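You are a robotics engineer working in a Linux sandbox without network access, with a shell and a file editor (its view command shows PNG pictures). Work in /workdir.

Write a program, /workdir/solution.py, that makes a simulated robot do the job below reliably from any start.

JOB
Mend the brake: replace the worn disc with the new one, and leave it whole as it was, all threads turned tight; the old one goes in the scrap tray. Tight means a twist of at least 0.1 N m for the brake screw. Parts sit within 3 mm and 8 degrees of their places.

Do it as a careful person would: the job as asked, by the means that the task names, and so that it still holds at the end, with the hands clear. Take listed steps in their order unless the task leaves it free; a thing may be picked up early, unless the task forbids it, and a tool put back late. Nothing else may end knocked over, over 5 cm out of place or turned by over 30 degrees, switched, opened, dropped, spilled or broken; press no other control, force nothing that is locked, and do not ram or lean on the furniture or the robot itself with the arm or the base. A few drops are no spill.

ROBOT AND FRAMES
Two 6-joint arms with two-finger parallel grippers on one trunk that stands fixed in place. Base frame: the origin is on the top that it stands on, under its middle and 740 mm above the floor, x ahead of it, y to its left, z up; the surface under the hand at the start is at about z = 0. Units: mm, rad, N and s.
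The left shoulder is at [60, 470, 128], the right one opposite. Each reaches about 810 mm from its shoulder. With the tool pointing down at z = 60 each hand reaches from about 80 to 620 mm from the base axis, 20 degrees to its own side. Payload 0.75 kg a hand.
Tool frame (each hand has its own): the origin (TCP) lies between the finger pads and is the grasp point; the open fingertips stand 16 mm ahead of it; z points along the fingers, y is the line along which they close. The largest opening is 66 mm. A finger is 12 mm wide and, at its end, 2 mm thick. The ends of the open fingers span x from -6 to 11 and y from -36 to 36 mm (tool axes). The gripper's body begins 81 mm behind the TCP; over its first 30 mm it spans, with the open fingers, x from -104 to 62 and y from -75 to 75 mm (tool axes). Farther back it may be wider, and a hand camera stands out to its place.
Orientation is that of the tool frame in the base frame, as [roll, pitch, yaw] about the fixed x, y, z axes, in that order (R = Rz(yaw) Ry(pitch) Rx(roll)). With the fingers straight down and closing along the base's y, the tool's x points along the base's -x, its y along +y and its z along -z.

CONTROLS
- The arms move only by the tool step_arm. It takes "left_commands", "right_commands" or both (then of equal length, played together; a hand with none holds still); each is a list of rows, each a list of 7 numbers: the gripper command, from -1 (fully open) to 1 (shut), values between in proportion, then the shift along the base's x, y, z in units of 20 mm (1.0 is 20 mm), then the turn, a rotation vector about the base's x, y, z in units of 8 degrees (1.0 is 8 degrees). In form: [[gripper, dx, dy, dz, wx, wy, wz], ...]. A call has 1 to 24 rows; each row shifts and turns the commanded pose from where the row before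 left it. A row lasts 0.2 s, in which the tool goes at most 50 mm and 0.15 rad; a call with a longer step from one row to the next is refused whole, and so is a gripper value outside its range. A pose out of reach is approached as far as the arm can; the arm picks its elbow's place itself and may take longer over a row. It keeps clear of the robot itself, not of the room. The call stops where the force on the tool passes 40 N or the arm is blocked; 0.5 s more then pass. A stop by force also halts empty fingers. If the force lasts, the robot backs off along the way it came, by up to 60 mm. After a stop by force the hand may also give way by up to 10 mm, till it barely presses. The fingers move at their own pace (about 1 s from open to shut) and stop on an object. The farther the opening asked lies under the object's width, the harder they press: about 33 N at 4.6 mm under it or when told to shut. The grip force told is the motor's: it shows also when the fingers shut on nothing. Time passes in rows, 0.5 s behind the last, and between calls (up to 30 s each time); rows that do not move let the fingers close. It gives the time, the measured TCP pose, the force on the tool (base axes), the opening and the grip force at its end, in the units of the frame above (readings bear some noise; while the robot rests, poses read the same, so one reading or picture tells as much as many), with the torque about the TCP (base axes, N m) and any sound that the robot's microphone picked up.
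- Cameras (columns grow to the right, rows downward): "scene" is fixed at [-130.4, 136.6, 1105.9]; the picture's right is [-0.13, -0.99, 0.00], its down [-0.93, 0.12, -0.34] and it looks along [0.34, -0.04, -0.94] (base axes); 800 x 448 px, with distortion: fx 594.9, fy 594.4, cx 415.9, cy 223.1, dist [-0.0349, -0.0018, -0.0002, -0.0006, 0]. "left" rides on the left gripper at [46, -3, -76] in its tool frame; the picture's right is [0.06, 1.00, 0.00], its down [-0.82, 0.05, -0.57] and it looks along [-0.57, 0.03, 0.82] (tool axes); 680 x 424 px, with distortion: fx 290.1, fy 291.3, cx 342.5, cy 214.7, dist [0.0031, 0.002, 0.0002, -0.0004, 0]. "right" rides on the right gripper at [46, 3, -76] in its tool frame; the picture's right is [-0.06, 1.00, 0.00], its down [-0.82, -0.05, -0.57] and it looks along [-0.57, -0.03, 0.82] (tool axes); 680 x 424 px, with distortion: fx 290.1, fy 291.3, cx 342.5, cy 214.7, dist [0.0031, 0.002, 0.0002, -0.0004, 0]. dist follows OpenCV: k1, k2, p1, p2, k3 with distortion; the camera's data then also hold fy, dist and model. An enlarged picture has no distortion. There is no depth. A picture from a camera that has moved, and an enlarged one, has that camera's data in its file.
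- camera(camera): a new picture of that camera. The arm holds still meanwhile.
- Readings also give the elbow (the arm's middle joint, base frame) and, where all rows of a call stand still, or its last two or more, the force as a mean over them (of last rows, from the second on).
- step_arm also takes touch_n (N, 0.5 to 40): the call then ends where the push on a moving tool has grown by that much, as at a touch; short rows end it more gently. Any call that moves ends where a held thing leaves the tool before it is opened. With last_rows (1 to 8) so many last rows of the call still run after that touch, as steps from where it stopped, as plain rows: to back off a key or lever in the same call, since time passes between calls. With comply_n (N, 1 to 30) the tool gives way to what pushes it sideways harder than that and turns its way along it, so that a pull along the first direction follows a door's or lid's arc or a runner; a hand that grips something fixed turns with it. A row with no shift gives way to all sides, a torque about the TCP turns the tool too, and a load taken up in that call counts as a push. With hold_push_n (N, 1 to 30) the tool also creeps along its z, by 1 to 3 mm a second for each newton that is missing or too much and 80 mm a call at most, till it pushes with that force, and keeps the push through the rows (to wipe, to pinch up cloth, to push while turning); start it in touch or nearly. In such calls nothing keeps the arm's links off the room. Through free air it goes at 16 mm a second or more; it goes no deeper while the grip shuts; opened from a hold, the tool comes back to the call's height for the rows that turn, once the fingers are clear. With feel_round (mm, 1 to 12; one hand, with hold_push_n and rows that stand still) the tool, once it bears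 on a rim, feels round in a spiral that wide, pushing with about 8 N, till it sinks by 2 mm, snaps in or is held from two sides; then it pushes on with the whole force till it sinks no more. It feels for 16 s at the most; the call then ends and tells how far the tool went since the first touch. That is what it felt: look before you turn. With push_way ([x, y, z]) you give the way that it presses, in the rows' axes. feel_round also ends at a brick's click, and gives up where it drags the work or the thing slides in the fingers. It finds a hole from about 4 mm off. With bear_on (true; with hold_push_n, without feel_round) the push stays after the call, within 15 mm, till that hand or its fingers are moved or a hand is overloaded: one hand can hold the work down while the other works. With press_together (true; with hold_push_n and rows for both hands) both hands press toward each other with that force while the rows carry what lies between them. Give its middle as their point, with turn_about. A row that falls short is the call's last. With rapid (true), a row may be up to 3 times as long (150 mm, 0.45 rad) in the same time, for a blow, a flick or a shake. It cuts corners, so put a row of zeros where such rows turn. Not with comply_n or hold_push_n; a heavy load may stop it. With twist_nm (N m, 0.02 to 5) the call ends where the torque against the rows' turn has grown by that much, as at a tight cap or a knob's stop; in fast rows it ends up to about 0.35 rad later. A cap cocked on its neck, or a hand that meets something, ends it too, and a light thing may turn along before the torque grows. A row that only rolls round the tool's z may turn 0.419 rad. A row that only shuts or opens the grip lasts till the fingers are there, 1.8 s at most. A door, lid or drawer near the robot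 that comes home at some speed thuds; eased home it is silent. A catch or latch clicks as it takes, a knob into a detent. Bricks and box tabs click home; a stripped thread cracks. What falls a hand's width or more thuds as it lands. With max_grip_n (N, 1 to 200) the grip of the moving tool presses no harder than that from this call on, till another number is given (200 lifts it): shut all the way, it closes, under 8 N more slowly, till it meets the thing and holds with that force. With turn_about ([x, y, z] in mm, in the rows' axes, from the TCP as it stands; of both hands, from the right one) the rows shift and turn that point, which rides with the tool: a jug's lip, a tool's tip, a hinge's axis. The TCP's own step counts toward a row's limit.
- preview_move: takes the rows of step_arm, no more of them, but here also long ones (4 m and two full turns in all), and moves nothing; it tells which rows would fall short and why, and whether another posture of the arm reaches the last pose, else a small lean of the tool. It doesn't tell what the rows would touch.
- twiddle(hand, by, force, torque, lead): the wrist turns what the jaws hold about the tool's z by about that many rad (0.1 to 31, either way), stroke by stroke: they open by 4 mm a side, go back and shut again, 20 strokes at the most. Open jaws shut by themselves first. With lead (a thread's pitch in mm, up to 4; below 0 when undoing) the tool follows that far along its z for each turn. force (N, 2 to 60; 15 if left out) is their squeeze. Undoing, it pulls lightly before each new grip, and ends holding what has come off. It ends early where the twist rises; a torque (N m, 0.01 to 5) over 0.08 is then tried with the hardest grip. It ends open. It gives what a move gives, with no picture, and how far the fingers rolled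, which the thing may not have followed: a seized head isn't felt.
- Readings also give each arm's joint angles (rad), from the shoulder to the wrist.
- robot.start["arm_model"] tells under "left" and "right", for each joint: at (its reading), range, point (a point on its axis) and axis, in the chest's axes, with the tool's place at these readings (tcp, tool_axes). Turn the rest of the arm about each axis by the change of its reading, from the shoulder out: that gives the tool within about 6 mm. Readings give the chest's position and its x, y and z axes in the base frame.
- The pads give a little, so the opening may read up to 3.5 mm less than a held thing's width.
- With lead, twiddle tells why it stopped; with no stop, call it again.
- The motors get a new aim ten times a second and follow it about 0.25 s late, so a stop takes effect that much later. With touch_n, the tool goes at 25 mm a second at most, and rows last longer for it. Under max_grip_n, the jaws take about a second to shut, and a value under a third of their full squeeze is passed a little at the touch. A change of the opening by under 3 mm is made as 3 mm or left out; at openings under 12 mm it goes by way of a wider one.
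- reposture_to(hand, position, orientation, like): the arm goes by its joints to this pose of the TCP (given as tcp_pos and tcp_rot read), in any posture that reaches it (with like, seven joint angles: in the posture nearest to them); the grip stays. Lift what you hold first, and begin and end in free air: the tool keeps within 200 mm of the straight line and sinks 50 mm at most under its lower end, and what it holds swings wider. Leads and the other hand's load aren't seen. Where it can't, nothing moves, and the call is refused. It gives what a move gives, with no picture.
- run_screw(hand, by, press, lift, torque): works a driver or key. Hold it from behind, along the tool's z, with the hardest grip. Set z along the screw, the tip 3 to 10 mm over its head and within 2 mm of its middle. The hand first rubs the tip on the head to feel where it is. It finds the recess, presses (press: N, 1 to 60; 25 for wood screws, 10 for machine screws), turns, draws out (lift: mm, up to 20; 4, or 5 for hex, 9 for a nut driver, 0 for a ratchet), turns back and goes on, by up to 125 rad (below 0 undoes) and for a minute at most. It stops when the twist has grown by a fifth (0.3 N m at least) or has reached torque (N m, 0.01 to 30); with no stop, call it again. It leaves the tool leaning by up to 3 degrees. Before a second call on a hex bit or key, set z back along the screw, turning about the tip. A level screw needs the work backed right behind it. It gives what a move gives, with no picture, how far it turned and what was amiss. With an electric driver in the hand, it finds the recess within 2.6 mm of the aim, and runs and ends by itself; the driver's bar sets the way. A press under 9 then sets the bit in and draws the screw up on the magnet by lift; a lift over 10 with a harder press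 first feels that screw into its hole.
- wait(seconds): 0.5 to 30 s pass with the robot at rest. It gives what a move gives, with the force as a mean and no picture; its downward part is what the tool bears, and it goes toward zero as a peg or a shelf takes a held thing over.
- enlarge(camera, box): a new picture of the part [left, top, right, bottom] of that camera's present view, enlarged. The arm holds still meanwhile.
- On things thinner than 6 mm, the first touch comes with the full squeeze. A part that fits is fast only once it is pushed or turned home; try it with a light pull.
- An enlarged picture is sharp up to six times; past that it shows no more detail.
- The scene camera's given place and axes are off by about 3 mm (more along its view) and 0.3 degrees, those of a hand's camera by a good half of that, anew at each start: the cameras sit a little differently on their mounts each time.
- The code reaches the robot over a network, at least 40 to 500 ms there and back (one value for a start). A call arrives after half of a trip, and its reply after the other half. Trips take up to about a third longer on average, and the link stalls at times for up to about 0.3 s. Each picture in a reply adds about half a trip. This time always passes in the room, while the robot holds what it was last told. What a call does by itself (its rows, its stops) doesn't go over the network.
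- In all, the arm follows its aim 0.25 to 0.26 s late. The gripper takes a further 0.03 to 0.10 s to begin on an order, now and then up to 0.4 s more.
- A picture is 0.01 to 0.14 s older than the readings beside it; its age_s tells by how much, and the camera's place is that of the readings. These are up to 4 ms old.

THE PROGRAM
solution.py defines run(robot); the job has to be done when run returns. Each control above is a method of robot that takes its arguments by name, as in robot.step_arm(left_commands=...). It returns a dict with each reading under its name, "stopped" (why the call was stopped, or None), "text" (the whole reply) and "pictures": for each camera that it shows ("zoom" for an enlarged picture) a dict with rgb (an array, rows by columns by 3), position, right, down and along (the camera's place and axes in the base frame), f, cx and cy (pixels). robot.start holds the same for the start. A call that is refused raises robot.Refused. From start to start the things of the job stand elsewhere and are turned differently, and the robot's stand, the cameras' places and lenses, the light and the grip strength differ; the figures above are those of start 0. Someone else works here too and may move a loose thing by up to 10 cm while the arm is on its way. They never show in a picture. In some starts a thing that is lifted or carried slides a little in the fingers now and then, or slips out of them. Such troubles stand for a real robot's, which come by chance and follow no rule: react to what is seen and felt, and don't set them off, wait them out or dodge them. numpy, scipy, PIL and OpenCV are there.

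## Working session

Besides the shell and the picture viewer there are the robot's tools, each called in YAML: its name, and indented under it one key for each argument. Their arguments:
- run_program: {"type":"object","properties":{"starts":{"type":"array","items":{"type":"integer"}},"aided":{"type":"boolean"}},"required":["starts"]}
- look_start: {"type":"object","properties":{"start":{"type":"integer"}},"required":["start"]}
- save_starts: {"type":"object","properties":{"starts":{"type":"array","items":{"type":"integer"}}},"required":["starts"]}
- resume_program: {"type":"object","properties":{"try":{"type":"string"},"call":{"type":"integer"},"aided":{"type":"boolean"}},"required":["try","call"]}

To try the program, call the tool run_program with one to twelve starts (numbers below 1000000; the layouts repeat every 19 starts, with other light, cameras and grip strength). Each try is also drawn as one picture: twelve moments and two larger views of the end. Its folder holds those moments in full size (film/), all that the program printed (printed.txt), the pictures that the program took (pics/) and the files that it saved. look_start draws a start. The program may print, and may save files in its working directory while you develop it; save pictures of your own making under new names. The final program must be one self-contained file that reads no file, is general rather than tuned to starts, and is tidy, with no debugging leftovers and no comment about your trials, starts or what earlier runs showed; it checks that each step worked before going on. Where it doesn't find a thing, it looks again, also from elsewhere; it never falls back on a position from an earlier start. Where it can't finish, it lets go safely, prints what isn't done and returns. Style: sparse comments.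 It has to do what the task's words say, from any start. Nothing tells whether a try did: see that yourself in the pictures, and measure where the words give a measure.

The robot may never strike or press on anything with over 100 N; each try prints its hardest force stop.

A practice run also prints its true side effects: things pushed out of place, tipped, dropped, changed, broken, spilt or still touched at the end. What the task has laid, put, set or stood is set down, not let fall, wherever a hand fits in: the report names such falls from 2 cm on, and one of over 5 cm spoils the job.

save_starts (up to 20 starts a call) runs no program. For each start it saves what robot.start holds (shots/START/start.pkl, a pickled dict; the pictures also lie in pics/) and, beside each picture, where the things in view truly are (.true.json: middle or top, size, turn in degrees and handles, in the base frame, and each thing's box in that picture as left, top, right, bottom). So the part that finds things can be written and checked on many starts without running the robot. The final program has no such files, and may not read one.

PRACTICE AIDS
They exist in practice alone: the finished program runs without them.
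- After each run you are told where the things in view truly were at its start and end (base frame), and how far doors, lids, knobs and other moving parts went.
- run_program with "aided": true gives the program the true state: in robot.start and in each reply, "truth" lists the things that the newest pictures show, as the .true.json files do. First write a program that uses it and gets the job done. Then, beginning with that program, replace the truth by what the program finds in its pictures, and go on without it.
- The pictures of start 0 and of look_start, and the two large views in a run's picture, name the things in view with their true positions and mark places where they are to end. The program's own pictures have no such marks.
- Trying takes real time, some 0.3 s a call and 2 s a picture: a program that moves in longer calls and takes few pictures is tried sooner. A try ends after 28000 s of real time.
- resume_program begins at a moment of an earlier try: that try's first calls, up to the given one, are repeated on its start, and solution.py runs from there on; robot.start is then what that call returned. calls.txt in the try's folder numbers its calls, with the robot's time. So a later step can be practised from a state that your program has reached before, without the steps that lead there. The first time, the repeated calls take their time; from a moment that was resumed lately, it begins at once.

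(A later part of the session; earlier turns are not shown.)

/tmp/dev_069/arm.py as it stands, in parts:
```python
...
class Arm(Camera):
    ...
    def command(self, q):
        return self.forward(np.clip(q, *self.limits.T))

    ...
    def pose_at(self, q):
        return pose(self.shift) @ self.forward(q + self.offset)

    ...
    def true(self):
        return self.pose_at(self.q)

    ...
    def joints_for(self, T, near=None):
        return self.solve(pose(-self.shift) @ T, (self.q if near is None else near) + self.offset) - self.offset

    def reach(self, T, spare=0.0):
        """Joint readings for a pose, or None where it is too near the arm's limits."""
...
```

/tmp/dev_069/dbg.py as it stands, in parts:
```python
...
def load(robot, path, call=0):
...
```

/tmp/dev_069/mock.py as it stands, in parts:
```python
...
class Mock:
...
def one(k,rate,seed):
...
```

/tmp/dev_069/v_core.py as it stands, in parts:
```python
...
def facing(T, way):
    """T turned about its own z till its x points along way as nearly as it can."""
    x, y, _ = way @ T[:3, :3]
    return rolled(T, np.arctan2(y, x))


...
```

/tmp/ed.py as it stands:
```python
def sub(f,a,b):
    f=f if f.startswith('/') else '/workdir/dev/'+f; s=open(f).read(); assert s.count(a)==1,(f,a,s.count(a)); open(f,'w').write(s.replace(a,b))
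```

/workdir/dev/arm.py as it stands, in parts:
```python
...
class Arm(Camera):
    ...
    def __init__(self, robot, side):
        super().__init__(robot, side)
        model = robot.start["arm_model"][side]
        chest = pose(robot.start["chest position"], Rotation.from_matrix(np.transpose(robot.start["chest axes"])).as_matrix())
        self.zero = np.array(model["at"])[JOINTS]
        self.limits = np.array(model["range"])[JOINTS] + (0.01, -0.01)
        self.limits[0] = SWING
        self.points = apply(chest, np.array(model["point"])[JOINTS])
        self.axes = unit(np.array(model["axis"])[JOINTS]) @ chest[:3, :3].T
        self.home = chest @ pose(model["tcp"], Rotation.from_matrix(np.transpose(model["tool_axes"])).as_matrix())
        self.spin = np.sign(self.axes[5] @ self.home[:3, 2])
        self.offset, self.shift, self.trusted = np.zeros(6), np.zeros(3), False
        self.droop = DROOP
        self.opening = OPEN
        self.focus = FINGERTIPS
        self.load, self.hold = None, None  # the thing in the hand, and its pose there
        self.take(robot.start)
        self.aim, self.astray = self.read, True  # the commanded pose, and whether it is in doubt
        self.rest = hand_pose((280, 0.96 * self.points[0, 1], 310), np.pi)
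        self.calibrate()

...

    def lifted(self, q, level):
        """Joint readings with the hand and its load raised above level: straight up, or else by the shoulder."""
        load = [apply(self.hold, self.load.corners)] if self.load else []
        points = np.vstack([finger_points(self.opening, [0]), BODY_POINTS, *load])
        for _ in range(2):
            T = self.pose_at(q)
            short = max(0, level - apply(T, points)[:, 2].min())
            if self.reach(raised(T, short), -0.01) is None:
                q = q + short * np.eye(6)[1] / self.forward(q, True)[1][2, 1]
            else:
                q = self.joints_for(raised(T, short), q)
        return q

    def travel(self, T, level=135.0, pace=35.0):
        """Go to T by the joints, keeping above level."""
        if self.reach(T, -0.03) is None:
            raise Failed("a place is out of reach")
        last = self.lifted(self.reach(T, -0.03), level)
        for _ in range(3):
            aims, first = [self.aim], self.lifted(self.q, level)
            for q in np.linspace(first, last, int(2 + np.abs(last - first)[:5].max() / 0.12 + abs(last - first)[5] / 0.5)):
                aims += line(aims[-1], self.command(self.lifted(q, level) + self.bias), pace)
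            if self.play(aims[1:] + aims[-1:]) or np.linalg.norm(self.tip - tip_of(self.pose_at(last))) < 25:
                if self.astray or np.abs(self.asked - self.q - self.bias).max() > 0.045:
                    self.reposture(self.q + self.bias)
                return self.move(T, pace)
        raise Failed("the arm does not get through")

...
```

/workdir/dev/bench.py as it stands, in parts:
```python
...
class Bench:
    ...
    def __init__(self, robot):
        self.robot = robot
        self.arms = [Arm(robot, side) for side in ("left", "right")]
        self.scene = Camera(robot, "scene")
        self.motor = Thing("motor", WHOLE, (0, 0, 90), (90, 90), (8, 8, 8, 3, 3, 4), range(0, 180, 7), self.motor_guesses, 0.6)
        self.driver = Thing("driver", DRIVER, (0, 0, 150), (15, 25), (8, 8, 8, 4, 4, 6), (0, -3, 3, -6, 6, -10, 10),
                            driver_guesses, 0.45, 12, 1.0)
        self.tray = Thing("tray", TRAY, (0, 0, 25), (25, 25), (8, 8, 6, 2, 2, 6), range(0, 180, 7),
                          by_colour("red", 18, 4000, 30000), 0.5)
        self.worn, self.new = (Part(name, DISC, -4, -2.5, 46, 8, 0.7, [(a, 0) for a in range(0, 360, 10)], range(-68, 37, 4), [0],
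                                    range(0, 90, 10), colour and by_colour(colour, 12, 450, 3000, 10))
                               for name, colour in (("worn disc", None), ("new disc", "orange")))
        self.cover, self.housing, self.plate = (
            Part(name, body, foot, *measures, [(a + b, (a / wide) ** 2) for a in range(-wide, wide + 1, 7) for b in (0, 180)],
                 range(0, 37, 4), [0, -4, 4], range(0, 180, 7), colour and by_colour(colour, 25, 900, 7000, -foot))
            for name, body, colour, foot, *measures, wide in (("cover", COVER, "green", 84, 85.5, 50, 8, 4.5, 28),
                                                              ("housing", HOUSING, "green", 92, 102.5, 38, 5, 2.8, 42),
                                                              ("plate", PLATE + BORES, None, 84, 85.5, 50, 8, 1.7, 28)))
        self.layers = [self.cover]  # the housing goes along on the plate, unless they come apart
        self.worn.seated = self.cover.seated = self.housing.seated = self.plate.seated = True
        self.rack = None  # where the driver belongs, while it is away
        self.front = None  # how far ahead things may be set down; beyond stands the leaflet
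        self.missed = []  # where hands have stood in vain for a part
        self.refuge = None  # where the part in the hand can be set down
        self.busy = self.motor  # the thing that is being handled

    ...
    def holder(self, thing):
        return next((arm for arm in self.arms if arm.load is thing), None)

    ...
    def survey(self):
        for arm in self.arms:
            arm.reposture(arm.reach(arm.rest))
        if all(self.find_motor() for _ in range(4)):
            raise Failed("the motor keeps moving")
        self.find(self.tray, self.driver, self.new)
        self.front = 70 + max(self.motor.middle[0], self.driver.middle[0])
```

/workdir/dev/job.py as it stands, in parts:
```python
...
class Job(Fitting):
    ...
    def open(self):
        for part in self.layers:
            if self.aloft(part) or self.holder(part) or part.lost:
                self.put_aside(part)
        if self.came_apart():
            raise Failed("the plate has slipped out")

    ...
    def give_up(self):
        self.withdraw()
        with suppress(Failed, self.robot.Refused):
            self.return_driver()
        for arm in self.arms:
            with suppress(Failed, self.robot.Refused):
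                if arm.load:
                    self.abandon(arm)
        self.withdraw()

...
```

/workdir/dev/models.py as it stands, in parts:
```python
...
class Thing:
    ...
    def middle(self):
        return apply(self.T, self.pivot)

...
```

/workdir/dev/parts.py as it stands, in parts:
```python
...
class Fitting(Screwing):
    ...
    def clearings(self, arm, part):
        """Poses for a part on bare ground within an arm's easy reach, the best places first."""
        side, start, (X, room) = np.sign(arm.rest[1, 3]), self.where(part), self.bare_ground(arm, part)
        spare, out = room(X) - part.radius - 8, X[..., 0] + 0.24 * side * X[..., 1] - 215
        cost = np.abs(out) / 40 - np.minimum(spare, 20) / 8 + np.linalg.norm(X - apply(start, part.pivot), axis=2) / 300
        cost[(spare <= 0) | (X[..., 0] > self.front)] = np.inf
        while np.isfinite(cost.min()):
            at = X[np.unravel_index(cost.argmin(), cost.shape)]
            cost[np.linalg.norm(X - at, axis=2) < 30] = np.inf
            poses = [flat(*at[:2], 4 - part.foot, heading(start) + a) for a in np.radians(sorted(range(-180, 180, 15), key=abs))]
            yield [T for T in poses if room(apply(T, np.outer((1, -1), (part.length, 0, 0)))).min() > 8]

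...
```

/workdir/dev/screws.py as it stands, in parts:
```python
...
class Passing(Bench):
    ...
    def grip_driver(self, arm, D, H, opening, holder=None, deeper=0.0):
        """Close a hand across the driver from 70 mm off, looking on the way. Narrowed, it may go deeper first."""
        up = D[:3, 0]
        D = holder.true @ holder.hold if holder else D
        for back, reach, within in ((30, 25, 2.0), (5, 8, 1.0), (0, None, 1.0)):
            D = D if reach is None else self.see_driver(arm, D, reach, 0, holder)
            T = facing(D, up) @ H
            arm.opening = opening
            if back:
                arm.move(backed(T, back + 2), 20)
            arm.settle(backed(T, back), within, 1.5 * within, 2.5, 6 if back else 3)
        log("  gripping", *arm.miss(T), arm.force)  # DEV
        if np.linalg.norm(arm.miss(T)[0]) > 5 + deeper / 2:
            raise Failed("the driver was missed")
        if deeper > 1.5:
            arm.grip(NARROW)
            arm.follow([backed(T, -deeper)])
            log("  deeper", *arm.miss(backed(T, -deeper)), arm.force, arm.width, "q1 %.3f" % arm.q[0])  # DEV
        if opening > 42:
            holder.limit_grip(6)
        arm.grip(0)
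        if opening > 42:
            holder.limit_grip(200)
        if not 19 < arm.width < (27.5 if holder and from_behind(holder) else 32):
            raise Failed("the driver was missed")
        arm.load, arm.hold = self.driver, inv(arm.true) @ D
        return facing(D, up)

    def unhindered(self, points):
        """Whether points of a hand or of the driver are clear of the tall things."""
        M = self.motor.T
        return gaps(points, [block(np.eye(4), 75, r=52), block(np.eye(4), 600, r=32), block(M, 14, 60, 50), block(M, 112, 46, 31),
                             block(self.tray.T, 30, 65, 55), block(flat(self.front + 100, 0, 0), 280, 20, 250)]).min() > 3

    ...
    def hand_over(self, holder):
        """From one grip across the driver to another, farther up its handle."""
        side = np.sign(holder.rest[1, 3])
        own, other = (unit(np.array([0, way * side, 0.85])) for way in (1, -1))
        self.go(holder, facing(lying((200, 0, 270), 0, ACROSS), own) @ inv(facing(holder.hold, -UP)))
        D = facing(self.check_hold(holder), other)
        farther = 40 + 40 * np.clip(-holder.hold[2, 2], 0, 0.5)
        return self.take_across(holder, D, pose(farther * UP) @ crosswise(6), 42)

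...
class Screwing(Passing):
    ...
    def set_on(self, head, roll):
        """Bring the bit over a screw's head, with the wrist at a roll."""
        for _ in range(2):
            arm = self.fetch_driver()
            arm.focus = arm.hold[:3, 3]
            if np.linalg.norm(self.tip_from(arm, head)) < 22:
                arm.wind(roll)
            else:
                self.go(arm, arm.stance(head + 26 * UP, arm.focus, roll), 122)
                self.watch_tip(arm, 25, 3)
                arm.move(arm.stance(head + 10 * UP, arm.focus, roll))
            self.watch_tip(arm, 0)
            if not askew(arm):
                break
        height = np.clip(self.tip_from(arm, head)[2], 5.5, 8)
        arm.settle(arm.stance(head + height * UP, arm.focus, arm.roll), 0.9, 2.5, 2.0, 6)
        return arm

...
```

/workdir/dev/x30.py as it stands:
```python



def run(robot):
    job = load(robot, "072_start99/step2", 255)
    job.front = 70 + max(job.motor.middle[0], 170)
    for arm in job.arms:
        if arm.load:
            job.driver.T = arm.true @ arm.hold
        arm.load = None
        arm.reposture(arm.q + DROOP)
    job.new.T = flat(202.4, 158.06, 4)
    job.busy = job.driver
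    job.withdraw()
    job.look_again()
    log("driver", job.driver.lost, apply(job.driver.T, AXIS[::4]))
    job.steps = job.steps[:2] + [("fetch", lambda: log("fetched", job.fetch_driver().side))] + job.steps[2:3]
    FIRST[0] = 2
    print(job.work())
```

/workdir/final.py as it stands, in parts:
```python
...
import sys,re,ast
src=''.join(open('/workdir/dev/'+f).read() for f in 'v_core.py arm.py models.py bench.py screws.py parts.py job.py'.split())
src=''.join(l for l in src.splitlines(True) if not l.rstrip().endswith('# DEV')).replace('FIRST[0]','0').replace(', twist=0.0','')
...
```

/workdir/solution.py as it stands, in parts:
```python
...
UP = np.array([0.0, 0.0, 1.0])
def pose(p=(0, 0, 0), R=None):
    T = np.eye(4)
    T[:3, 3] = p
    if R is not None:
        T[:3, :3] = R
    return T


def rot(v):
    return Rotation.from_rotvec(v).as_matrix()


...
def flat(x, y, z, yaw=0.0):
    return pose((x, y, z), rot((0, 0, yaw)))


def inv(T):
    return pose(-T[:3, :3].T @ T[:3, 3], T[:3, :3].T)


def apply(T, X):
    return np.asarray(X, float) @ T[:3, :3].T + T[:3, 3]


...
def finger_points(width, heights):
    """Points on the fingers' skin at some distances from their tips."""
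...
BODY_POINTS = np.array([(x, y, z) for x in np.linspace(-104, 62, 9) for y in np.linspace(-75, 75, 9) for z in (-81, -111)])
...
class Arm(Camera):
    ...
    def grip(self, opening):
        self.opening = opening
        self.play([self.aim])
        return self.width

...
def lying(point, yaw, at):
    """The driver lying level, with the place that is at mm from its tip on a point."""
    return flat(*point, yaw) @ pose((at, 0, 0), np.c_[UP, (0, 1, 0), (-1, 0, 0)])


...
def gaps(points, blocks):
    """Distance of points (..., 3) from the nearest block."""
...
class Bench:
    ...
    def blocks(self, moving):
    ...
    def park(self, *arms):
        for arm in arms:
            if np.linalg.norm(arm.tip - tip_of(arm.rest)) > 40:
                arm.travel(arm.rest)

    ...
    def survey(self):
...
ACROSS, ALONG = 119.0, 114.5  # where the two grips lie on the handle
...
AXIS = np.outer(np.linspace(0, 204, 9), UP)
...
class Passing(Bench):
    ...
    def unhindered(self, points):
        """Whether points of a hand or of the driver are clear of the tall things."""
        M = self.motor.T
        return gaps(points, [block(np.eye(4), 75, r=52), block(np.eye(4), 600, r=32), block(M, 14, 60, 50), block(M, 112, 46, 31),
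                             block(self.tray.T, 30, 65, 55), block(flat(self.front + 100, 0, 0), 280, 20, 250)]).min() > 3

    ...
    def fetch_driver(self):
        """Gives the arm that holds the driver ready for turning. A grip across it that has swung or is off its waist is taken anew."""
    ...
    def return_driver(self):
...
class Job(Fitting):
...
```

View /workdir/pics/v.png

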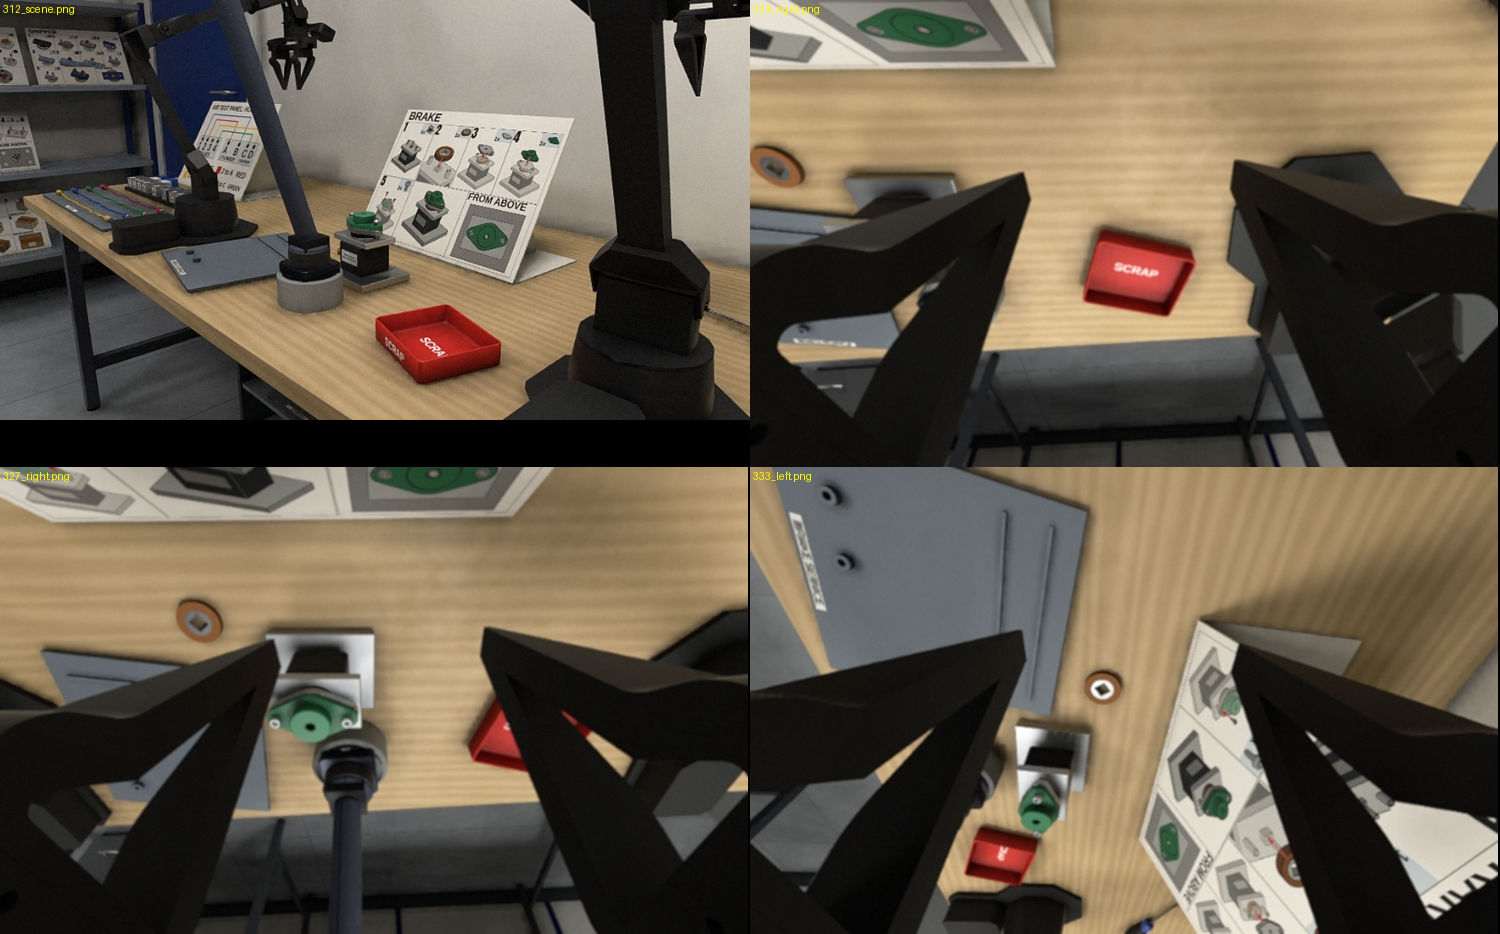

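```bash
cd /workdir && python - <<'E'
import pickle,json
L=pickle.load(open('dev/layouts.pkl','rb'))
for k in sorted(L): print(k, L[k].get('brake leaflet'))
E
python - <<'E'
import json,glob
for f in glob.glob('/workdir/shots/4/pics/*scene.true.json'):
    for t in json.load(open(f)) if isinstance(json.load(open(f)),list) else json.load(open(f))['things']:
        if 'leaf' in t['name']: print(t)
E
```

```text
0 None
1 {'name': 'brake leaflet', 'centre': [470.0, 19.0, 133.0], 'size': [420.0, 193.0, 265.0], 'yaw': -83.0, 'tilt': 0, 'foot_top_z': [0.0, 265.0], 'box': [-7, 89, 629, 433]}
2 None
3 None
4 {'name': 'brake leaflet', 'centre': [379.0, 23.0, 133.0], 'size': [420.0, 193.0, 265.0], 'yaw': -94.0, 'tilt': 0, 'foot_top_z': [0.0, 265.0], 'box': [-7, 57, 520, 433]}
5 {'name': 'brake leaflet', 'centre': [383.0, -84.0, 133.0], 'size': [420.0, 193.0, 265.0], 'yaw': -83.0, 'tilt': 0, 'foot_top_z': [0.0, 265.0]}
6 None
7 {'name': 'brake leaflet', 'centre': [398.0, -69.0, 133.0], 'size': [420.0, 193.0, 265.0], 'yaw': -94.0, 'tilt': 0, 'foot_top_z': [0.0, 265.0], 'box': [-7, -3, 509, 433]}
8 {'name': 'brake leaflet', 'centre': [439.0, -62.0, 133.0], 'size': [420.0, 193.0, 265.0], 'yaw': -92.0, 'tilt': 0, 'foot_top_z': [0.0, 265.0], 'box': [-6, 16, 92, 186]}
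9 {'name': 'brake leaflet', 'centre': [446.0, -2.0, 133.0], 'size': [420.0, 193.0, 265.0], 'yaw': -82.0, 'tilt': 0, 'foot_top_z': [0.0, 265.0], 'box': [46, 113, 531, 432]}
10 None
11 {'name': 'brake leaflet', 'centre': [443.0, -17.0, 133.0], 'size': [420.0, 193.0, 265.0], 'yaw': -87.0, 'tilt': 0, 'foot_top_z': [0.0, 265.0], 'box': [41, 119, 562, 432]}
12 None
13 None
14 None
15 None
16 {'name': 'brake leaflet', 'centre': [466.0, 21.0, 133.0], 'size': [420.0, 193.0, 265.0], 'yaw': -95.0, 'tilt': 0, 'foot_top_z': [0.0, 265.0], 'box': [66, 132, 547, 432]}
17 {'name': 'brake leaflet', 'centre': [429.0, -27.0, 133.0], 'size': [420.0, 193.0, 265.0], 'yaw': -95.0, 'tilt': 0, 'foot_top_z': [0.0, 265.0], 'box': [-5, 76, 137, 318]}
18 {'name': 'brake leaflet', 'centre': [450.0, -12.0, 133.0], 'size': [420.0, 193.0, 265.0], 'yaw': -101.0, 'tilt': 0, 'foot_top_z': [0.0, 265.0], 'box': [-7, 33, 420, 433]}
{'name': 'brake leaflet', 'centre': [379.0, 23.0, 133.0], 'size': [420.0, 193.0, 265.0], 'yaw': -94.0, 'tilt': 0, 'foot_top_z': [0.0, 265.0], 'box': [177, 18, 437, 237]}
```

```bash
cd /workdir && cat > dev/t43.py <<'E'
"""mock: clearance from the leaflet. python t43.py mode layouts"""
import sys; mode=sys.argv[1]; ks=sys.argv[2:]; sys.argv=['x','0']
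exec(open('/workdir/dev/mock.py').read())
import collections
STEP=Mock.step_arm; worst={}
def step(self,twist_nm=None,max_grip_n=None,**kw):
    (key,rows),=kw.items(); s=key.split('_')[0]; arm=self.job.arms[s=='right']; A=self.st[s]['aim']
    lf=L[K]['brake leaflet']; F=inv(flat(*lf['centre'][:2],0,np.radians(lf['yaw']+90)))
    pts=[finger_points(arm.opening,[0,20,45]),BODY_POINTS,np.outer(np.linspace(-110,-200,4),UP)+(-40,0,0),np.outer(np.linspace(-110,-200,4),UP)+(40,0,0)]
    if arm.load: pts.append(apply(arm.hold,AXIS if arm.load.name=='driver' else arm.load.corners))
    pts=np.vstack(pts); names=[f.name for f in traceback.extract_stack() if f.filename.endswith('solution.py') and f.name not in('play','go','travel','move','run','work','park','<genexpr>')]
    for r in rows:
        r=np.array(r); A=pose(A[:3,3]+r[1:4]*20,rot(np.radians(r[4:]*8))@A[:3,:3]); x,y,z=apply(F@A,pts).T
        d=np.maximum.reduce([np.abs(y)-210,z-265,-((x+96)*.94-z*.34)]); k='>'.join(names[-2:])
        if d.min()<worst.get(k,(99,))[0]: worst[k]=(round(d.min()),s[0],np.round(apply(A,pts[d.argmin()])).tolist())
    return STEP(self,twist_nm,max_grip_n,**kw)
Mock.step_arm=step
rng=np.random.default_rng(1)
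def drop(robot):
    job=S.Job(robot); job.survey()
    for n in range(8):
        arm=job.fetch_driver(); job.park(*job.arms); rack=job.rack; side=np.sign(arm.rest[1,3])
        while True:
            D=lying((rng.uniform(60,430),side*rng.uniform(-100,560),14),rng.uniform(0,6.3),ACROSS)
            if gaps(apply(D,AXIS),job.blocks(None)[1:-3]).min()>12 and job.unhindered(apply(D,AXIS)) and not any((X[0]>L[K]['brake leaflet']['centre'][0]-110)&(abs(X[1])<260) for X in apply(D,AXIS)): break
        arm.load=None; arm.grip(66); job.driver.T=D
        try: job.return_driver()
        except Failed as e: print(e)
        for a in job.arms: a.load=None; a.grip(66)
        job.rack=None; job.driver.T=rack[1]
if mode=='drop': S.run=drop
for k in ks:
    K=int(k); worst.clear(); one(K,0,K)
    for n,v in sorted(worst.items(),key=lambda a:a[1])[:8]:
        if v[0]<45: print('    ',n,v)
E
python dev/t43.py full 4 5 7 17 & python dev/t43.py drop 4 5 7 17 > /tmp/o2; wait; echo; cat /tmp/o2
```

```text
Traceback (most recent call last):
  File "<string>", line 102, in one
  File "/workdir/solution.py", line 2203, in run
    job = load(robot, "072_start99/step2", 255)
  File "/workdir/solution.py", line 1026, in load
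    state, arms, things, start = pickle.load(open("/workdir/runs/" + path + ".pkl", "rb")); BASE[0] = call
                                 ^^^^^^^^^^^
AttributeError: type object 'x' has no attribute 'load'
== layout 4 sim 0 s, 0 calls, cpu 0 s {1: 0.0, -1: 0.0} []
Traceback (most recent call last):
  File "<string>", line 102, in one
  File "/workdir/solution.py", line 2203, in run
    job = load(robot, "072_start99/step2", 255)
  File "/workdir/solution.py", line 1026, in load
    state, arms, things, start = pickle.load(open("/workdir/runs/" + path + ".pkl", "rb")); BASE[0] = call
                                 ^^^^^^^^^^^
AttributeError: type object 'x' has no attribute 'load'
== layout 5 sim 0 s, 0 calls, cpu 0 s {1: 0.0, -1: 0.0} []
Traceback (most recent call last):
  File "<string>", line 102, in one
  File "/workdir/solution.py", line 2203, in run
    job = load(robot, "072_start99/step2", 255)
  File "/workdir/solution.py", line 1026, in load
    state, arms, things, start = pickle.load(open("/workdir/runs/" + path + ".pkl", "rb")); BASE[0] = call
                                 ^^^^^^^^^^^
AttributeError: type object 'x' has no attribute 'load'
== layout 7 sim 0 s, 0 calls, cpu 0 s {1: 0.0, -1: 0.0} []
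Traceback (most recent call last):
  File "<string>", line 102, in one
  File "/workdir/solution.py", line 2203, in run
    job = load(robot, "072_start99/step2", 255)
  File "/workdir/solution.py", line 1026, in load
    state, arms, things, start = pickle.load(open("/workdir/runs/" + path + ".pkl", "rb")); BASE[0] = call
                                 ^^^^^^^^^^^
AttributeError: type object 'x' has no attribute 'load'
== layout 17 sim 0 s, 0 calls, cpu 0 s {1: 0.0, -1: 0.0} []

== layout 4 sim 1094 s, 708 calls, cpu 9 s {1: 0.0, -1: 0.0} []
     hold_driver>hand_over (-43, 'r', [393.0, -143.0, 211.0])
      (-16, 'r', [353.0, -168.0, 183.0])
     grip_driver>settle (-10, 'r', [324.0, -173.0, 102.0])
     grip_driver>grip (-10, 'r', [324.0, -173.0, 102.0])
     hold_driver>pick_driver (-10, 'r', [324.0, -173.0, 114.0])
     pick_driver>grip_driver (-9, 'r', [322.0, -175.0, 121.0])
     survey>find_motor (30, 'r', [342.0, -193.0, 295.0])
     find_motor>overlook (30, 'r', [342.0, -192.0, 292.0])
== layout 5 sim 1059 s, 684 calls, cpu 9 s {1: 0.0, -1: 0.0} []
     hold_driver>hand_over (-67, 'r', [465.0, -210.0, 198.0])
     grip_driver>settle (-25, 'r', [349.0, -275.0, 18.0])
     grip_driver>follow (-25, 'r', [349.0, -274.0, 19.0])
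     pick_driver>grip_driver (-24, 'r', [347.0, -275.0, 26.0])
     grip_driver>grip (-23, 'r', [347.0, -277.0, 16.0])
     hold_driver>pick_driver (-18, 'r', [374.0, -278.0, 122.0])
      (7, 'r', [359.0, -192.0, 184.0])
     fetch_driver>pass_on (21, 'l', [330.0, 141.0, 258.0])
== layout 7 sim 1100 s, 705 calls, cpu 8 s {1: 0.0, -1: 0.0} []
     hold_driver>hand_over (-68, 'r', [436.0, -199.0, 195.0])
      (-4, 'r', [360.0, -254.0, 183.0])
     grip_driver>settle (-2, 'r', [341.0, -274.0, 107.0])
     hold_driver>pick_driver (-2, 'r', [342.0, -274.0, 114.0])
     grip_driver>grip (-2, 'r', [342.0, -274.0, 132.0])
     pick_driver>grip_driver (-1, 'r', [339.0, -274.0, 134.0])
     survey>find_motor (41, 'r', [349.0, -295.0, 297.0])
     find_motor>overlook (41, 'r', [349.0, -294.0, 294.0])
== layout 17 sim 1043 s, 681 calls, cpu 9 s {1: 0.0, -1: 0.0} []
     hold_driver>hand_over (-46, 'r', [456.0, -190.0, 219.0])
     grip_driver>settle (-7, 'r', [368.0, -215.0, 121.0])
     grip_driver>grip (-7, 'r', [368.0, -215.0, 121.0])
     pick_driver>grip_driver (-4, 'r', [367.0, -218.0, 128.0])
     hold_driver>pick_driver (-3, 'r', [368.0, -215.0, 134.0])
      (19, 'r', [361.0, -233.0, 184.0])
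```

```bash
cd /workdir && python - <<'E'
import sys; sys.path.insert(0,'/tmp')
from ed import sub
sub('screws.py','own) @ inv(facing(holder.hold, -UP)))','own) @ inv(facing(holder.hold, -UP)), 295)')
sub('screws.py','else 32)','else 35)')
E
./mk.sh "" bench.py screws.py parts.py job.py; python dev/t43.py full 4 5 7 17 9 11 & python dev/t43.py drop 4 5 7 17 > /tmp/o2; wait; echo; cat /tmp/o2
```

```text
saved step1 at 14 t 32.7
saved step2 at 193 t 346.1
saved step3 at 257 t 460.9
saved step4 at 293 t 522.6
saved step5 at 327 t 574.4
saved step6 at 367 t 625.2
saved step7 at 427 t 705.6
saved step8 at 620 t 976.5
saved step9 at 651 t 1028.5
The brake is mended.
== layout 4 sim 1029 s, 652 calls, cpu 11 s {1: np.float64(0.0), -1: np.float64(0.0)} []
     pass_back>g (-25, 'r', [360.0, -157.0, 172.0])
     grasp>g (-15, 'r', [383.0, -128.0, 250.0])
     bare_ground>g (13, 'r', [325.0, -185.0, 195.0])
     find_motor>g (30, 'r', [342.0, -193.0, 295.0])
     overlook>g (30, 'r', [342.0, -192.0, 292.0])
     grip>g (35, 'l', [273.0, 193.0, 41.0])
     sink>g (35, 'l', [273.0, 193.0, 41.0])
     settle>g (36, 'l', [274.0, 191.0, 49.0])
saved step1 at 14 t 31.9
saved step2 at 194 t 346.4
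saved step3 at 260 t 469.3
saved step4 at 295 t 538.9
saved step5 at 327 t 587.8
saved step6 at 372 t 656.9
saved step7 at 434 t 746.0
saved step8 at 626 t 1021.0
saved step9 at 656 t 1074.3
The brake is mended.
== layout 5 sim 1074 s, 657 calls, cpu 9 s {1: np.float64(0.0), -1: np.float64(0.0)} []
     sink>g (-3, 'l', [268.0, 104.0, 5.0])
     pass_back>g (-3, 'r', [362.0, -157.0, 172.0])
     follow>g (2, 'l', [270.0, 99.0, 24.0])
     settle>g (3, 'l', [270.0, 99.0, 26.0])
     grasp>g (4, 'l', [348.0, 122.0, 249.0])
     mount>g (4, 'l', [349.0, -3.0, 212.0])
     grip>g (5, 'l', [291.0, 122.0, 81.0])
     set_down>g (6, 'l', [272.0, 103.0, 39.0])
saved step1 at 14 t 32.7
saved step2 at 203 t 358.4
saved step3 at 233 t 412.2
saved step4 at 266 t 474.7
saved step5 at 300 t 525.5
saved step6 at 340 t 574.6
saved step7 at 407 t 670.1
saved step8 at 603 t 949.3
saved step9 at 634 t 1007.3
The brake is mended.
== layout 7 sim 1007 s, 635 calls, cpu 9 s {1: np.float64(0.0), -1: np.float64(0.0)} []
     grasp>g (11, 'r', [380.0, -157.0, 266.0])
     sink>g (38, 'l', [273.0, 82.0, 6.0])
     find_motor>g (41, 'r', [349.0, -295.0, 297.0])
     overlook>g (41, 'r', [349.0, -294.0, 294.0])
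     follow>g (43, 'l', [274.0, 78.0, 23.0])
     settle>g (43, 'l', [275.0, 79.0, 25.0])
saved step1 at 14 t 31.1
saved step2 at 189 t 342.9
saved step3 at 253 t 461.1
saved step4 at 286 t 522.0
saved step5 at 317 t 565.1
saved step6 at 357 t 615.0
saved step7 at 420 t 691.5
saved step8 at 612 t 969.5
saved step9 at 642 t 1022.2
The brake is mended.
== layout 17 sim 1022 s, 643 calls, cpu 11 s {1: np.float64(0.0), -1: np.float64(0.0)} []
     pass_back>g (13, 'r', [365.0, -222.0, 174.0])
     grip>g (15, 'r', [352.0, -55.0, 104.0])
     sink>g (15, 'r', [352.0, -55.0, 104.0])
     settle>g (16, 'r', [353.0, -54.0, 109.0])
     follow>g (17, 'r', [352.0, -56.0, 111.0])
     grasp>g (21, 'r', [352.0, -56.0, 124.0])
     set_down>g (24, 'r', [354.0, -56.0, 136.0])
     side_views>g (42, 'r', [351.0, -57.0, 182.0])
saved step1 at 14 t 32.3
saved step2 at 189 t 345.7
saved step3 at 219 t 399.1
saved step4 at 252 t 457.0
saved step5 at 287 t 508.5
saved step6 at 326 t 559.5
saved step7 at 387 t 631.5
saved step8 at 585 t 912.8
saved step9 at 615 t 969.8
The brake is mended.
== layout 9 sim 970 s, 616 calls, cpu 8 s {1: np.float64(0.0), -1: np.float64(0.0)} []
saved step1 at 14 t 31.1
saved step2 at 189 t 342.9
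saved step3 at 220 t 396.6
saved step4 at 252 t 446.8
saved step5 at 286 t 502.4
saved step6 at 325 t 553.7
saved step7 at 387 t 631.1
saved step8 at 580 t 911.0
saved step9 at 610 t 963.5
The brake is mended.
== layout 11 sim 963 s, 611 calls, cpu 8 s {1: np.float64(0.0), -1: np.float64(0.0)} []
     mount>g (41, 'l', [355.0, -7.0, 146.0])

== layout 4 sim 1110 s, 713 calls, cpu 9 s {1: 0.0, -1: 0.0} []
      (-17, 'r', [353.0, -169.0, 182.0])
     grip_driver>settle (-10, 'r', [325.0, -174.0, 107.0])
     grip_driver>grip (-10, 'r', [325.0, -174.0, 107.0])
     hold_driver>pick_driver (-10, 'r', [325.0, -174.0, 119.0])
     pick_driver>grip_driver (-8, 'r', [322.0, -175.0, 110.0])
     hold_driver>hand_over (10, 'r', [324.0, -174.0, 180.0])
     survey>find_motor (30, 'r', [342.0, -193.0, 295.0])
     find_motor>overlook (30, 'r', [342.0, -192.0, 292.0])
== layout 5 sim 1079 s, 694 calls, cpu 8 s {1: 0.0, -1: 0.0} []
     grip_driver>settle (-25, 'r', [349.0, -275.0, 18.0])
     grip_driver>follow (-25, 'r', [349.0, -274.0, 19.0])
     pick_driver>grip_driver (-24, 'r', [346.0, -276.0, 25.0])
     grip_driver>grip (-23, 'r', [347.0, -277.0, 16.0])
     hold_driver>pick_driver (-18, 'r', [374.0, -278.0, 122.0])
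     hold_driver>hand_over (-8, 'r', [393.0, -287.0, 187.0])
      (7, 'r', [356.0, -169.0, 183.0])
     fetch_driver>pass_on (21, 'l', [330.0, 140.0, 257.0])
== layout 7 sim 1112 s, 706 calls, cpu 9 s {1: 0.0, -1: 0.0} []
      (-3, 'r', [360.0, -233.0, 184.0])
     grip_driver>grip (-2, 'r', [342.0, -274.0, 131.0])
     grip_driver>settle (-2, 'r', [342.0, -273.0, 132.0])
     hold_driver>pick_driver (-2, 'r', [342.0, -273.0, 139.0])
     pick_driver>grip_driver (-1, 'r', [339.0, -274.0, 110.0])
     hold_driver>hand_over (9, 'r', [382.0, -287.0, 179.0])
     survey>find_motor (41, 'r', [349.0, -295.0, 297.0])
     find_motor>overlook (41, 'r', [349.0, -294.0, 294.0])
== layout 17 sim 1054 s, 684 calls, cpu 8 s {1: 0.0, -1: 0.0} []
     grip_driver>settle (-8, 'r', [369.0, -216.0, 120.0])
     grip_driver>grip (-8, 'r', [369.0, -216.0, 120.0])
     pick_driver>grip_driver (-4, 'r', [367.0, -219.0, 128.0])
     hold_driver>pick_driver (-4, 'r', [369.0, -215.0, 133.0])
     hold_driver>hand_over (14, 'r', [371.0, -234.0, 196.0])
      (19, 'r', [360.0, -232.0, 183.0])
```

```bash
cd /workdir && python - <<'E'
import json,numpy as np,cv2
c=json.load(open('runs/073_start99/pics/312_scene.json')); print({k:c[k] for k in c if k!='rgb'})
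P=np.array(c['position']); R=np.c_[c['right'],c['down'],c['along']]
a=np.radians(-4); F=np.array([[np.cos(a),-np.sin(a),0],[np.sin(a),np.cos(a),0],[0,0,1]]); o=np.array([379,23,0])
for u,v in ((573,118),(516,283)):
    u*=800/750; v*=800/750
    d=R@np.array([(u-c['cx'])/c['f'],(v-c['cy'])/c['f'],1]); p=F.T@(P-o); d=F.T@d; t=(-210-p[1])/d[1]; print(p+t*d)
E
```

```text
{'position': [-458.8, -650.7, 325.2], 'right': [0.7224, -0.6914, 0.0], 'down': [-0.1528, -0.1596, -0.9753], 'along': [0.6743, 0.7046, -0.221], 'f': 587.3, 'cx': 415.9, 'cy': 223.1, 'fy': 586.9, 'dist': [-0.0349, -0.0018, -0.0002, -0.0006, 0], 'model': 'radial', 'age_s': 0.118}
[  42.07471012 -210.          270.40216599]
[ -89.0799559  -210.            9.87933508]
```

```bash
cd /workdir && cat > /tmp/e3.py <<'E'
import sys; sys.path.insert(0,'/tmp')
from ed import sub
sub('arm.py','''        load = [apply(self.hold, self.load.corners)] if self.load else []
        points = np.vstack([finger_points(self.opening, [0]), BODY_POINTS, *load])
        for _ in range(2):
            T = self.pose_at(q)
            short = max(0, level - apply(T, points)[:, 2].min())
''','''        for _ in range(2):
            T = self.pose_at(q)
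            short = max(0, level - self.hull(T)[:, 2].min())
''')
sub('arm.py','''    def lifted(self, q, level):
''','''    def hull(self, T):
        load = [apply(self.hold, self.load.corners)] if self.load else []
        return apply(T, np.vstack([finger_points(self.opening, [0]), BODY_POINTS, *load]))

    def tucked(self, q):
        """Joint readings with the hand and its load drawn back from the leaflet, which leans away beyond the front."""
        T = self.pose_at(q)
        x, y, z = self.hull(T).T
        over = (x - z / 2 - self.front - 30)[(np.abs(y) < 340) & (z < 285)].max(initial=0)
        for P in (pose((-by, 0, 0)) @ T for by in np.arange(over, 0, -15)):
            if self.reach(P, 0.01) is not None:
                return self.joints_for(P, q)
        return q

    def lifted(self, q, level):
''')
sub('arm.py','self.command(self.lifted(q, level) + self.bias), pace)','self.command(self.tucked(self.lifted(q, level)) + self.bias), pace)')
sub('arm.py','''        self.load, self.hold = None, None  # the thing in the hand, and its pose there
''','''        self.load, self.hold = None, None  # the thing in the hand, and its pose there
        self.front = 200.0  # how far ahead the table is known to be clear
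''')
sub('bench.py','''        self.front = None  # how far ahead things may be set down; beyond stands the leaflet
''','')
sub('bench.py','''        self.front = 70 + max(self.motor.middle[0], self.driver.middle[0])
''','''        for arm in self.arms:
            arm.front = 70 + max(self.motor.middle[0], self.driver.middle[0])
''')
sub('screws.py','flat(self.front + 100, 0, 0)','flat(self.arms[0].front + 100, 0, 0)')
sub('parts.py','> self.front)','> arm.front)')
E
python /tmp/e3.py; grep -n "front" dev/{arm,bench,screws,parts,job}.py | cut -c1-150; sed -i 's/(x+96)\*.94-z\*.34/(x+96)*.894-z*.447/; s/'"'<genexpr>'"'/'"'<genexpr>','g'"'/' dev/t43.py; sed -i 's/    job.front = 70 + max(job.motor.middle\[0\], 170)/    for a in job.arms: a.front = 195.0/' dev/x30.py
./mk.sh "" bench.py screws.py parts.py job.py; python dev/t43.py full 4 5 7 17 9 11 | grep -v saved & python dev/t43.py drop 4 5 7 17 > /tmp/o2; wait; echo; cat /tmp/o2
```

```text
dev/arm.py:90:        self.front = 200.0  # how far ahead the table is known to be clear
dev/arm.py:305:        """Joint readings with the hand and its load drawn back from the leaflet, which leans away beyond the front."""
dev/arm.py:308:        over = (x - z / 2 - self.front - 30)[(np.abs(y) < 340) & (z < 285)].max(initial=0)
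dev/bench.py:217:            arm.front = 70 + max(self.motor.middle[0], self.driver.middle[0])
dev/screws.py:119:                             block(self.tray.T, 30, 65, 55), block(flat(self.arms[0].front + 100, 0, 0), 280, 20, 250)]).min() > 3
dev/parts.py:65:        cost[(spare <= 0) | (X[..., 0] > arm.front)] = np.inf
The brake is mended.
== layout 4 sim 1030 s, 656 calls, cpu 11 s {1: np.float64(0.0), -1: np.float64(0.0)} []
     take>grasp (34, 'r', [384.0, -173.0, 299.0])
     creep>sink (37, 'l', [271.0, 195.0, 37.0])
     let_go>grip (37, 'l', [271.0, 195.0, 37.0])
     grasp>sink (38, 'l', [273.0, 193.0, 42.0])
     grasp>grip (38, 'l', [273.0, 193.0, 42.0])
     grasp>settle (40, 'l', [274.0, 191.0, 49.0])
     grasp>follow (42, 'l', [273.0, 194.0, 50.0])
     lift>follow (42, 'l', [274.0, 192.0, 53.0])
The brake is mended.
== layout 5 sim 1074 s, 657 calls, cpu 9 s {1: np.float64(0.0), -1: np.float64(0.0)} []
     creep>sink (-2, 'l', [268.0, 104.0, 5.0])
     lift>follow (5, 'l', [270.0, 99.0, 24.0])
     set_down>settle (6, 'l', [270.0, 99.0, 26.0])
     put_aside>set_down (10, 'l', [272.0, 103.0, 39.0])
     let_go>grip (10, 'l', [291.0, 122.0, 81.0])
     let_go>follow (18, 'l', [292.0, 120.0, 100.0])
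     take>grasp (23, 'l', [374.0, 144.0, 280.0])
     grasp>sink (27, 'l', [242.0, 74.0, 11.0])
The brake is mended.
== layout 7 sim 1007 s, 635 calls, cpu 9 s {1: np.float64(0.0), -1: np.float64(0.0)} []
     take>grasp (27, 'r', [406.0, -197.0, 288.0])
     creep>sink (37, 'l', [273.0, 82.0, 6.0])
     lift>follow (44, 'l', [274.0, 78.0, 23.0])
     set_down>settle (44, 'l', [275.0, 79.0, 25.0])
The brake is mended.
== layout 17 sim 1022 s, 643 calls, cpu 11 s {1: np.float64(0.0), -1: np.float64(0.0)} []
     creep>sink (25, 'r', [307.0, -43.0, 6.0])
     let_go>grip (27, 'r', [352.0, -55.0, 103.0])
     grasp>sink (27, 'r', [352.0, -55.0, 104.0])
     grasp>grip (27, 'r', [352.0, -55.0, 104.0])
     grasp>settle (28, 'r', [353.0, -54.0, 109.0])
     grasp>follow (30, 'r', [352.0, -56.0, 111.0])
     set_down>settle (31, 'r', [309.0, -41.0, 24.0])
     lift>follow (32, 'r', [308.0, -40.0, 25.0])
The brake is mended.
== layout 9 sim 970 s, 616 calls, cpu 8 s {1: np.float64(0.0), -1: np.float64(0.0)} []
The brake is mended.
== layout 11 sim 963 s, 611 calls, cpu 8 s {1: np.float64(0.0), -1: np.float64(0.0)} []

== layout 4 sim 1108 s, 710 calls, cpu 10 s {1: 0.0, -1: 0.0} []
     grip_driver>settle (-3, 'r', [324.0, -174.0, 102.0])
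     grip_driver>grip (-3, 'r', [324.0, -174.0, 102.0])
     pick_driver>grip_driver (2, 'r', [322.0, -175.0, 110.0])
     hold_driver>pick_driver (2, 'r', [324.0, -173.0, 115.0])
     hold_driver>hand_over (30, 'r', [324.0, -195.0, 180.0])
== layout 5 sim 1079 s, 692 calls, cpu 9 s {1: 0.0, -1: 0.0} []
     grip_driver>follow (-25, 'r', [348.0, -275.0, 16.0])
     grip_driver>settle (-25, 'r', [348.0, -275.0, 18.0])
     grip_driver>grip (-23, 'r', [347.0, -277.0, 16.0])
     pick_driver>grip_driver (-23, 'r', [348.0, -277.0, 24.0])
     hold_driver>pick_driver (-15, 'r', [343.0, -285.0, 22.0])
     hold_driver>hand_over (3, 'r', [358.0, -301.0, 92.0])
      (43, 'r', [334.0, -107.0, 185.0])
== layout 7 sim 1116 s, 710 calls, cpu 9 s {1: 0.0, -1: 0.0} []
     grip_driver>settle (-2, 'r', [342.0, -274.0, 102.0])
     grip_driver>grip (-2, 'r', [342.0, -274.0, 102.0])
     pick_driver>grip_driver (3, 'r', [339.0, -274.0, 109.0])
     hold_driver>pick_driver (3, 'r', [342.0, -274.0, 114.0])
     hold_driver>hand_over (9, 'r', [383.0, -287.0, 180.0])
      (33, 'r', [342.0, -295.0, 186.0])
== layout 17 sim 1053 s, 683 calls, cpu 9 s {1: 0.0, -1: 0.0} []
     grip_driver>settle (2, 'r', [372.0, -234.0, 120.0])
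     grip_driver>grip (2, 'r', [372.0, -234.0, 120.0])
     pick_driver>grip_driver (7, 'r', [371.0, -237.0, 128.0])
     hold_driver>pick_driver (8, 'r', [372.0, -234.0, 133.0])
     hold_driver>hand_over (28, 'r', [424.0, -265.0, 274.0])
      (41, 'r', [359.0, -253.0, 184.0])
```

```bash
cd /workdir && ./mk.sh "" bench.py screws.py parts.py job.py x30.py
```

```text
(no output)
```

resume_program:
  try: "072_start99"
  call: 255
  aided: true

```text
start 99: the program ran to its end; ended at 660 s after 161 calls; force stops 0; side effects: none; picture: runs/074_start99/film.png
truly, at the start (base frame, mm): joint motor middle [125.0, 18.0, 52.0], turned -95.0 degrees; new disc middle [-32.0, 234.0, 13.0], turned 162.0 degrees; pressure plate middle [125.0, 18.0, 88.0], turned -95.0 degrees; green magnet housing middle [125.0, 18.0, 102.0], turned -95.0 degrees; brake screw middle [122.0, -16.0, 96.0], turned -95.0 degrees; worn disc middle [125.0, 18.0, 80.0], turned -95.0 degrees; scrap tray top [12.0, -242.0, 4.0], turned -110.0 degrees; brake leaflet middle [379.0, 23.0, 133.0], turned -94.0 degrees; cross screwdriver middle [103.0, 225.0, 24.0], turned -102.0 degrees; scrap tray middle [12.0, -242.0, 15.0], turned -110.0 degrees; repair board middle [25.0, 242.0, 9.0], turned -102.0 degrees
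truly, at the end (base frame, mm): joint motor middle [125.0, 18.0, 52.0], turned -95.0 degrees; new disc middle [194.0, 143.0, 4.0], turned -145.0 degrees; pressure plate middle [125.0, 18.0, 88.0], turned -95.0 degrees; green magnet housing middle [125.0, 18.0, 102.0], turned -95.0 degrees; brake screw middle [122.0, -15.0, 100.0], turned 91.0 degrees; worn disc middle [125.0, 18.0, 80.0], turned -95.0 degrees; scrap tray top [12.0, -242.0, 4.0], turned -110.0 degrees; cross screwdriver middle [110.0, 222.0, 24.0], turned -99.0 degrees; repair board middle [25.0, 242.0, 9.0], turned -102.0 degrees
   !! 410.0 None ['heard: thud']
saved step3 at 384 t 608.6
saved step4 at 416 t 659.8
[]
```

```bash
cd /workdir && grep -v "^  File\|^    [a-zA-Z~^]\|Traceback\|run_path" runs/074_start99/log.txt | cut -c1-170 | tail -n +7| head -60
```

```text
pick right [0. 0.] 35.0 10.0 10.0
  driver 0.81 79 1 [-105.26   -3.24  120.79    3.71   -3.17   85.63] roll 1 w 66.0 481.0
  driver 0.85 111 1 [-115.06    1.66   43.56   -0.64   -0.02   39.43] roll 1 w 35.0 483.3
  gripping [0.08 0.49 0.5 ] [ 1.12 -0.28  0.04] [-0.3 -3.9  1.5]
  driver 0.81 105 1 [-114.92    0.62    0.81   -0.49   -0.21    4.51] roll 0 w 21.8 491.3
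  driver 0.92 120 1 [-114.85    0.63    1.76   -0.39   -0.2     4.55] roll 1 w 21.8 497.3
  driver 0.82 97 1 [-149.45    6.89   88.99  -35.35    3.9    79.98] roll -0 w 51.5 503.6
  driver 0.78 109 7 [-158.43    0.22   32.08  -44.3     0.29   41.28] roll -14 w 41.5 507.5
       unsettled [ 0.08  0.15 -1.88] [ 0.48 -0.07  0.25]
  gripping [ 0.24 -0.63 -0.83] [ 0.49 -0.58  0.32] [ 0.5 -3.4 -1.8]
  driver 0.74 129 7 [-155.72    0.66   15.24  -41.27    0.24   11.87] roll 14 w 32.3 516.8
  laid [-1.31  1.5   0.33] [ 0.58  0.16 -0.18] [ 0.9 -0.6  2. ]
  driver 0.75 115 7 [-154.48    9.82   58.22  -40.18    3.79   55.  ] roll 9 w 38.2 539.7
  driver 0.94 102 1 [-116.83    0.42   79.85   -2.35    0.37   77.75] roll 9 w 66.0 553.1
pick left [0. 7.] 34.39065328297426 10.0 10.0
  driver 0.94 103 1 [-116.92    0.43   79.83   -2.43    0.4    77.86] roll 9 w 66.0 553.1
  driver 0.95 126 1 [-115.03    1.09   39.79   -0.53    1.19   40.4 ] roll 3 w 34.0 554.9
  gripping [ 0.96  0.23 -0.48] [-0.93 -0.74  0.07] [-0.8  2.   0.9]
  driver 0.97 134 1 [-115.79    0.69    6.86   -1.33    0.08    9.62] roll -3 w 24.5 561.2
  driver 0.95 132 1 [-115.69    0.24    7.19   -1.22    0.04    9.53] roll 1 w 24.5 571.4
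  driver 0.82 53 7 [-19.7   -5.05 254.92 -18.39  -0.93 140.5 ] roll -0 w 49.8 580.3
  driver 0.80 63 49 [  3.34   2.77 215.01   4.22   1.82 100.52] roll -1 w 49.8 582.8
  driver 0.70 134 49 [  4.98   3.69 164.42   3.83   1.78  49.95] roll 2 w 41.8 587.3
  driver 0.60 144 49 [  4.61  -0.46 135.21   3.14  -0.11  20.72] roll 2 w 41.8 593.8
  taking [-0.33 -0.38  0.05] [-0.2  -0.51 -0.9 ] roll -5
  driver 0.99 67 5 [  6.07   0.55 130.01   4.03  -0.1   15.53] roll -3 w 22.4 600.2
fetched right
saved step3 at 384 t 608.6
plan new disc 0.00 left lean 0 cam [-0. -1.  0.] [202.4  158.06   4.  ]
  driver 0.94 64 1 [  6.23   0.46 130.18   3.98  -0.05  15.7 ] roll -1 w 22.3 611.0
  driver 1.00 69 1 [-116.85    6.66   75.78   -2.45    5.95   71.13] roll 3 w 48.5 617.4
  driver 0.99 74 1 [-113.88    0.35   34.65    0.61    0.52   35.08] roll 0 w 38.5 619.6
  gripping [-0.72  0.51 -0.62] [ 1.18 -0.16  0.59] [ 0.3 -0.7  2.4]
  driver 0.98 135 1 [-115.74    0.48    4.25   -1.27    0.1     7.  ] roll -2 w 24.6 624.4
  laid [-0.63  1.8   2.46] [ 0.49  0.04 -0.09] [-1.3 -0.7  4.2]
  driver 0.94 121 1 [-117.85    5.22   47.12   -3.42    3.94   50.72] roll 9 w 34.6 652.4
saved step4 at 416 t 659.8
```

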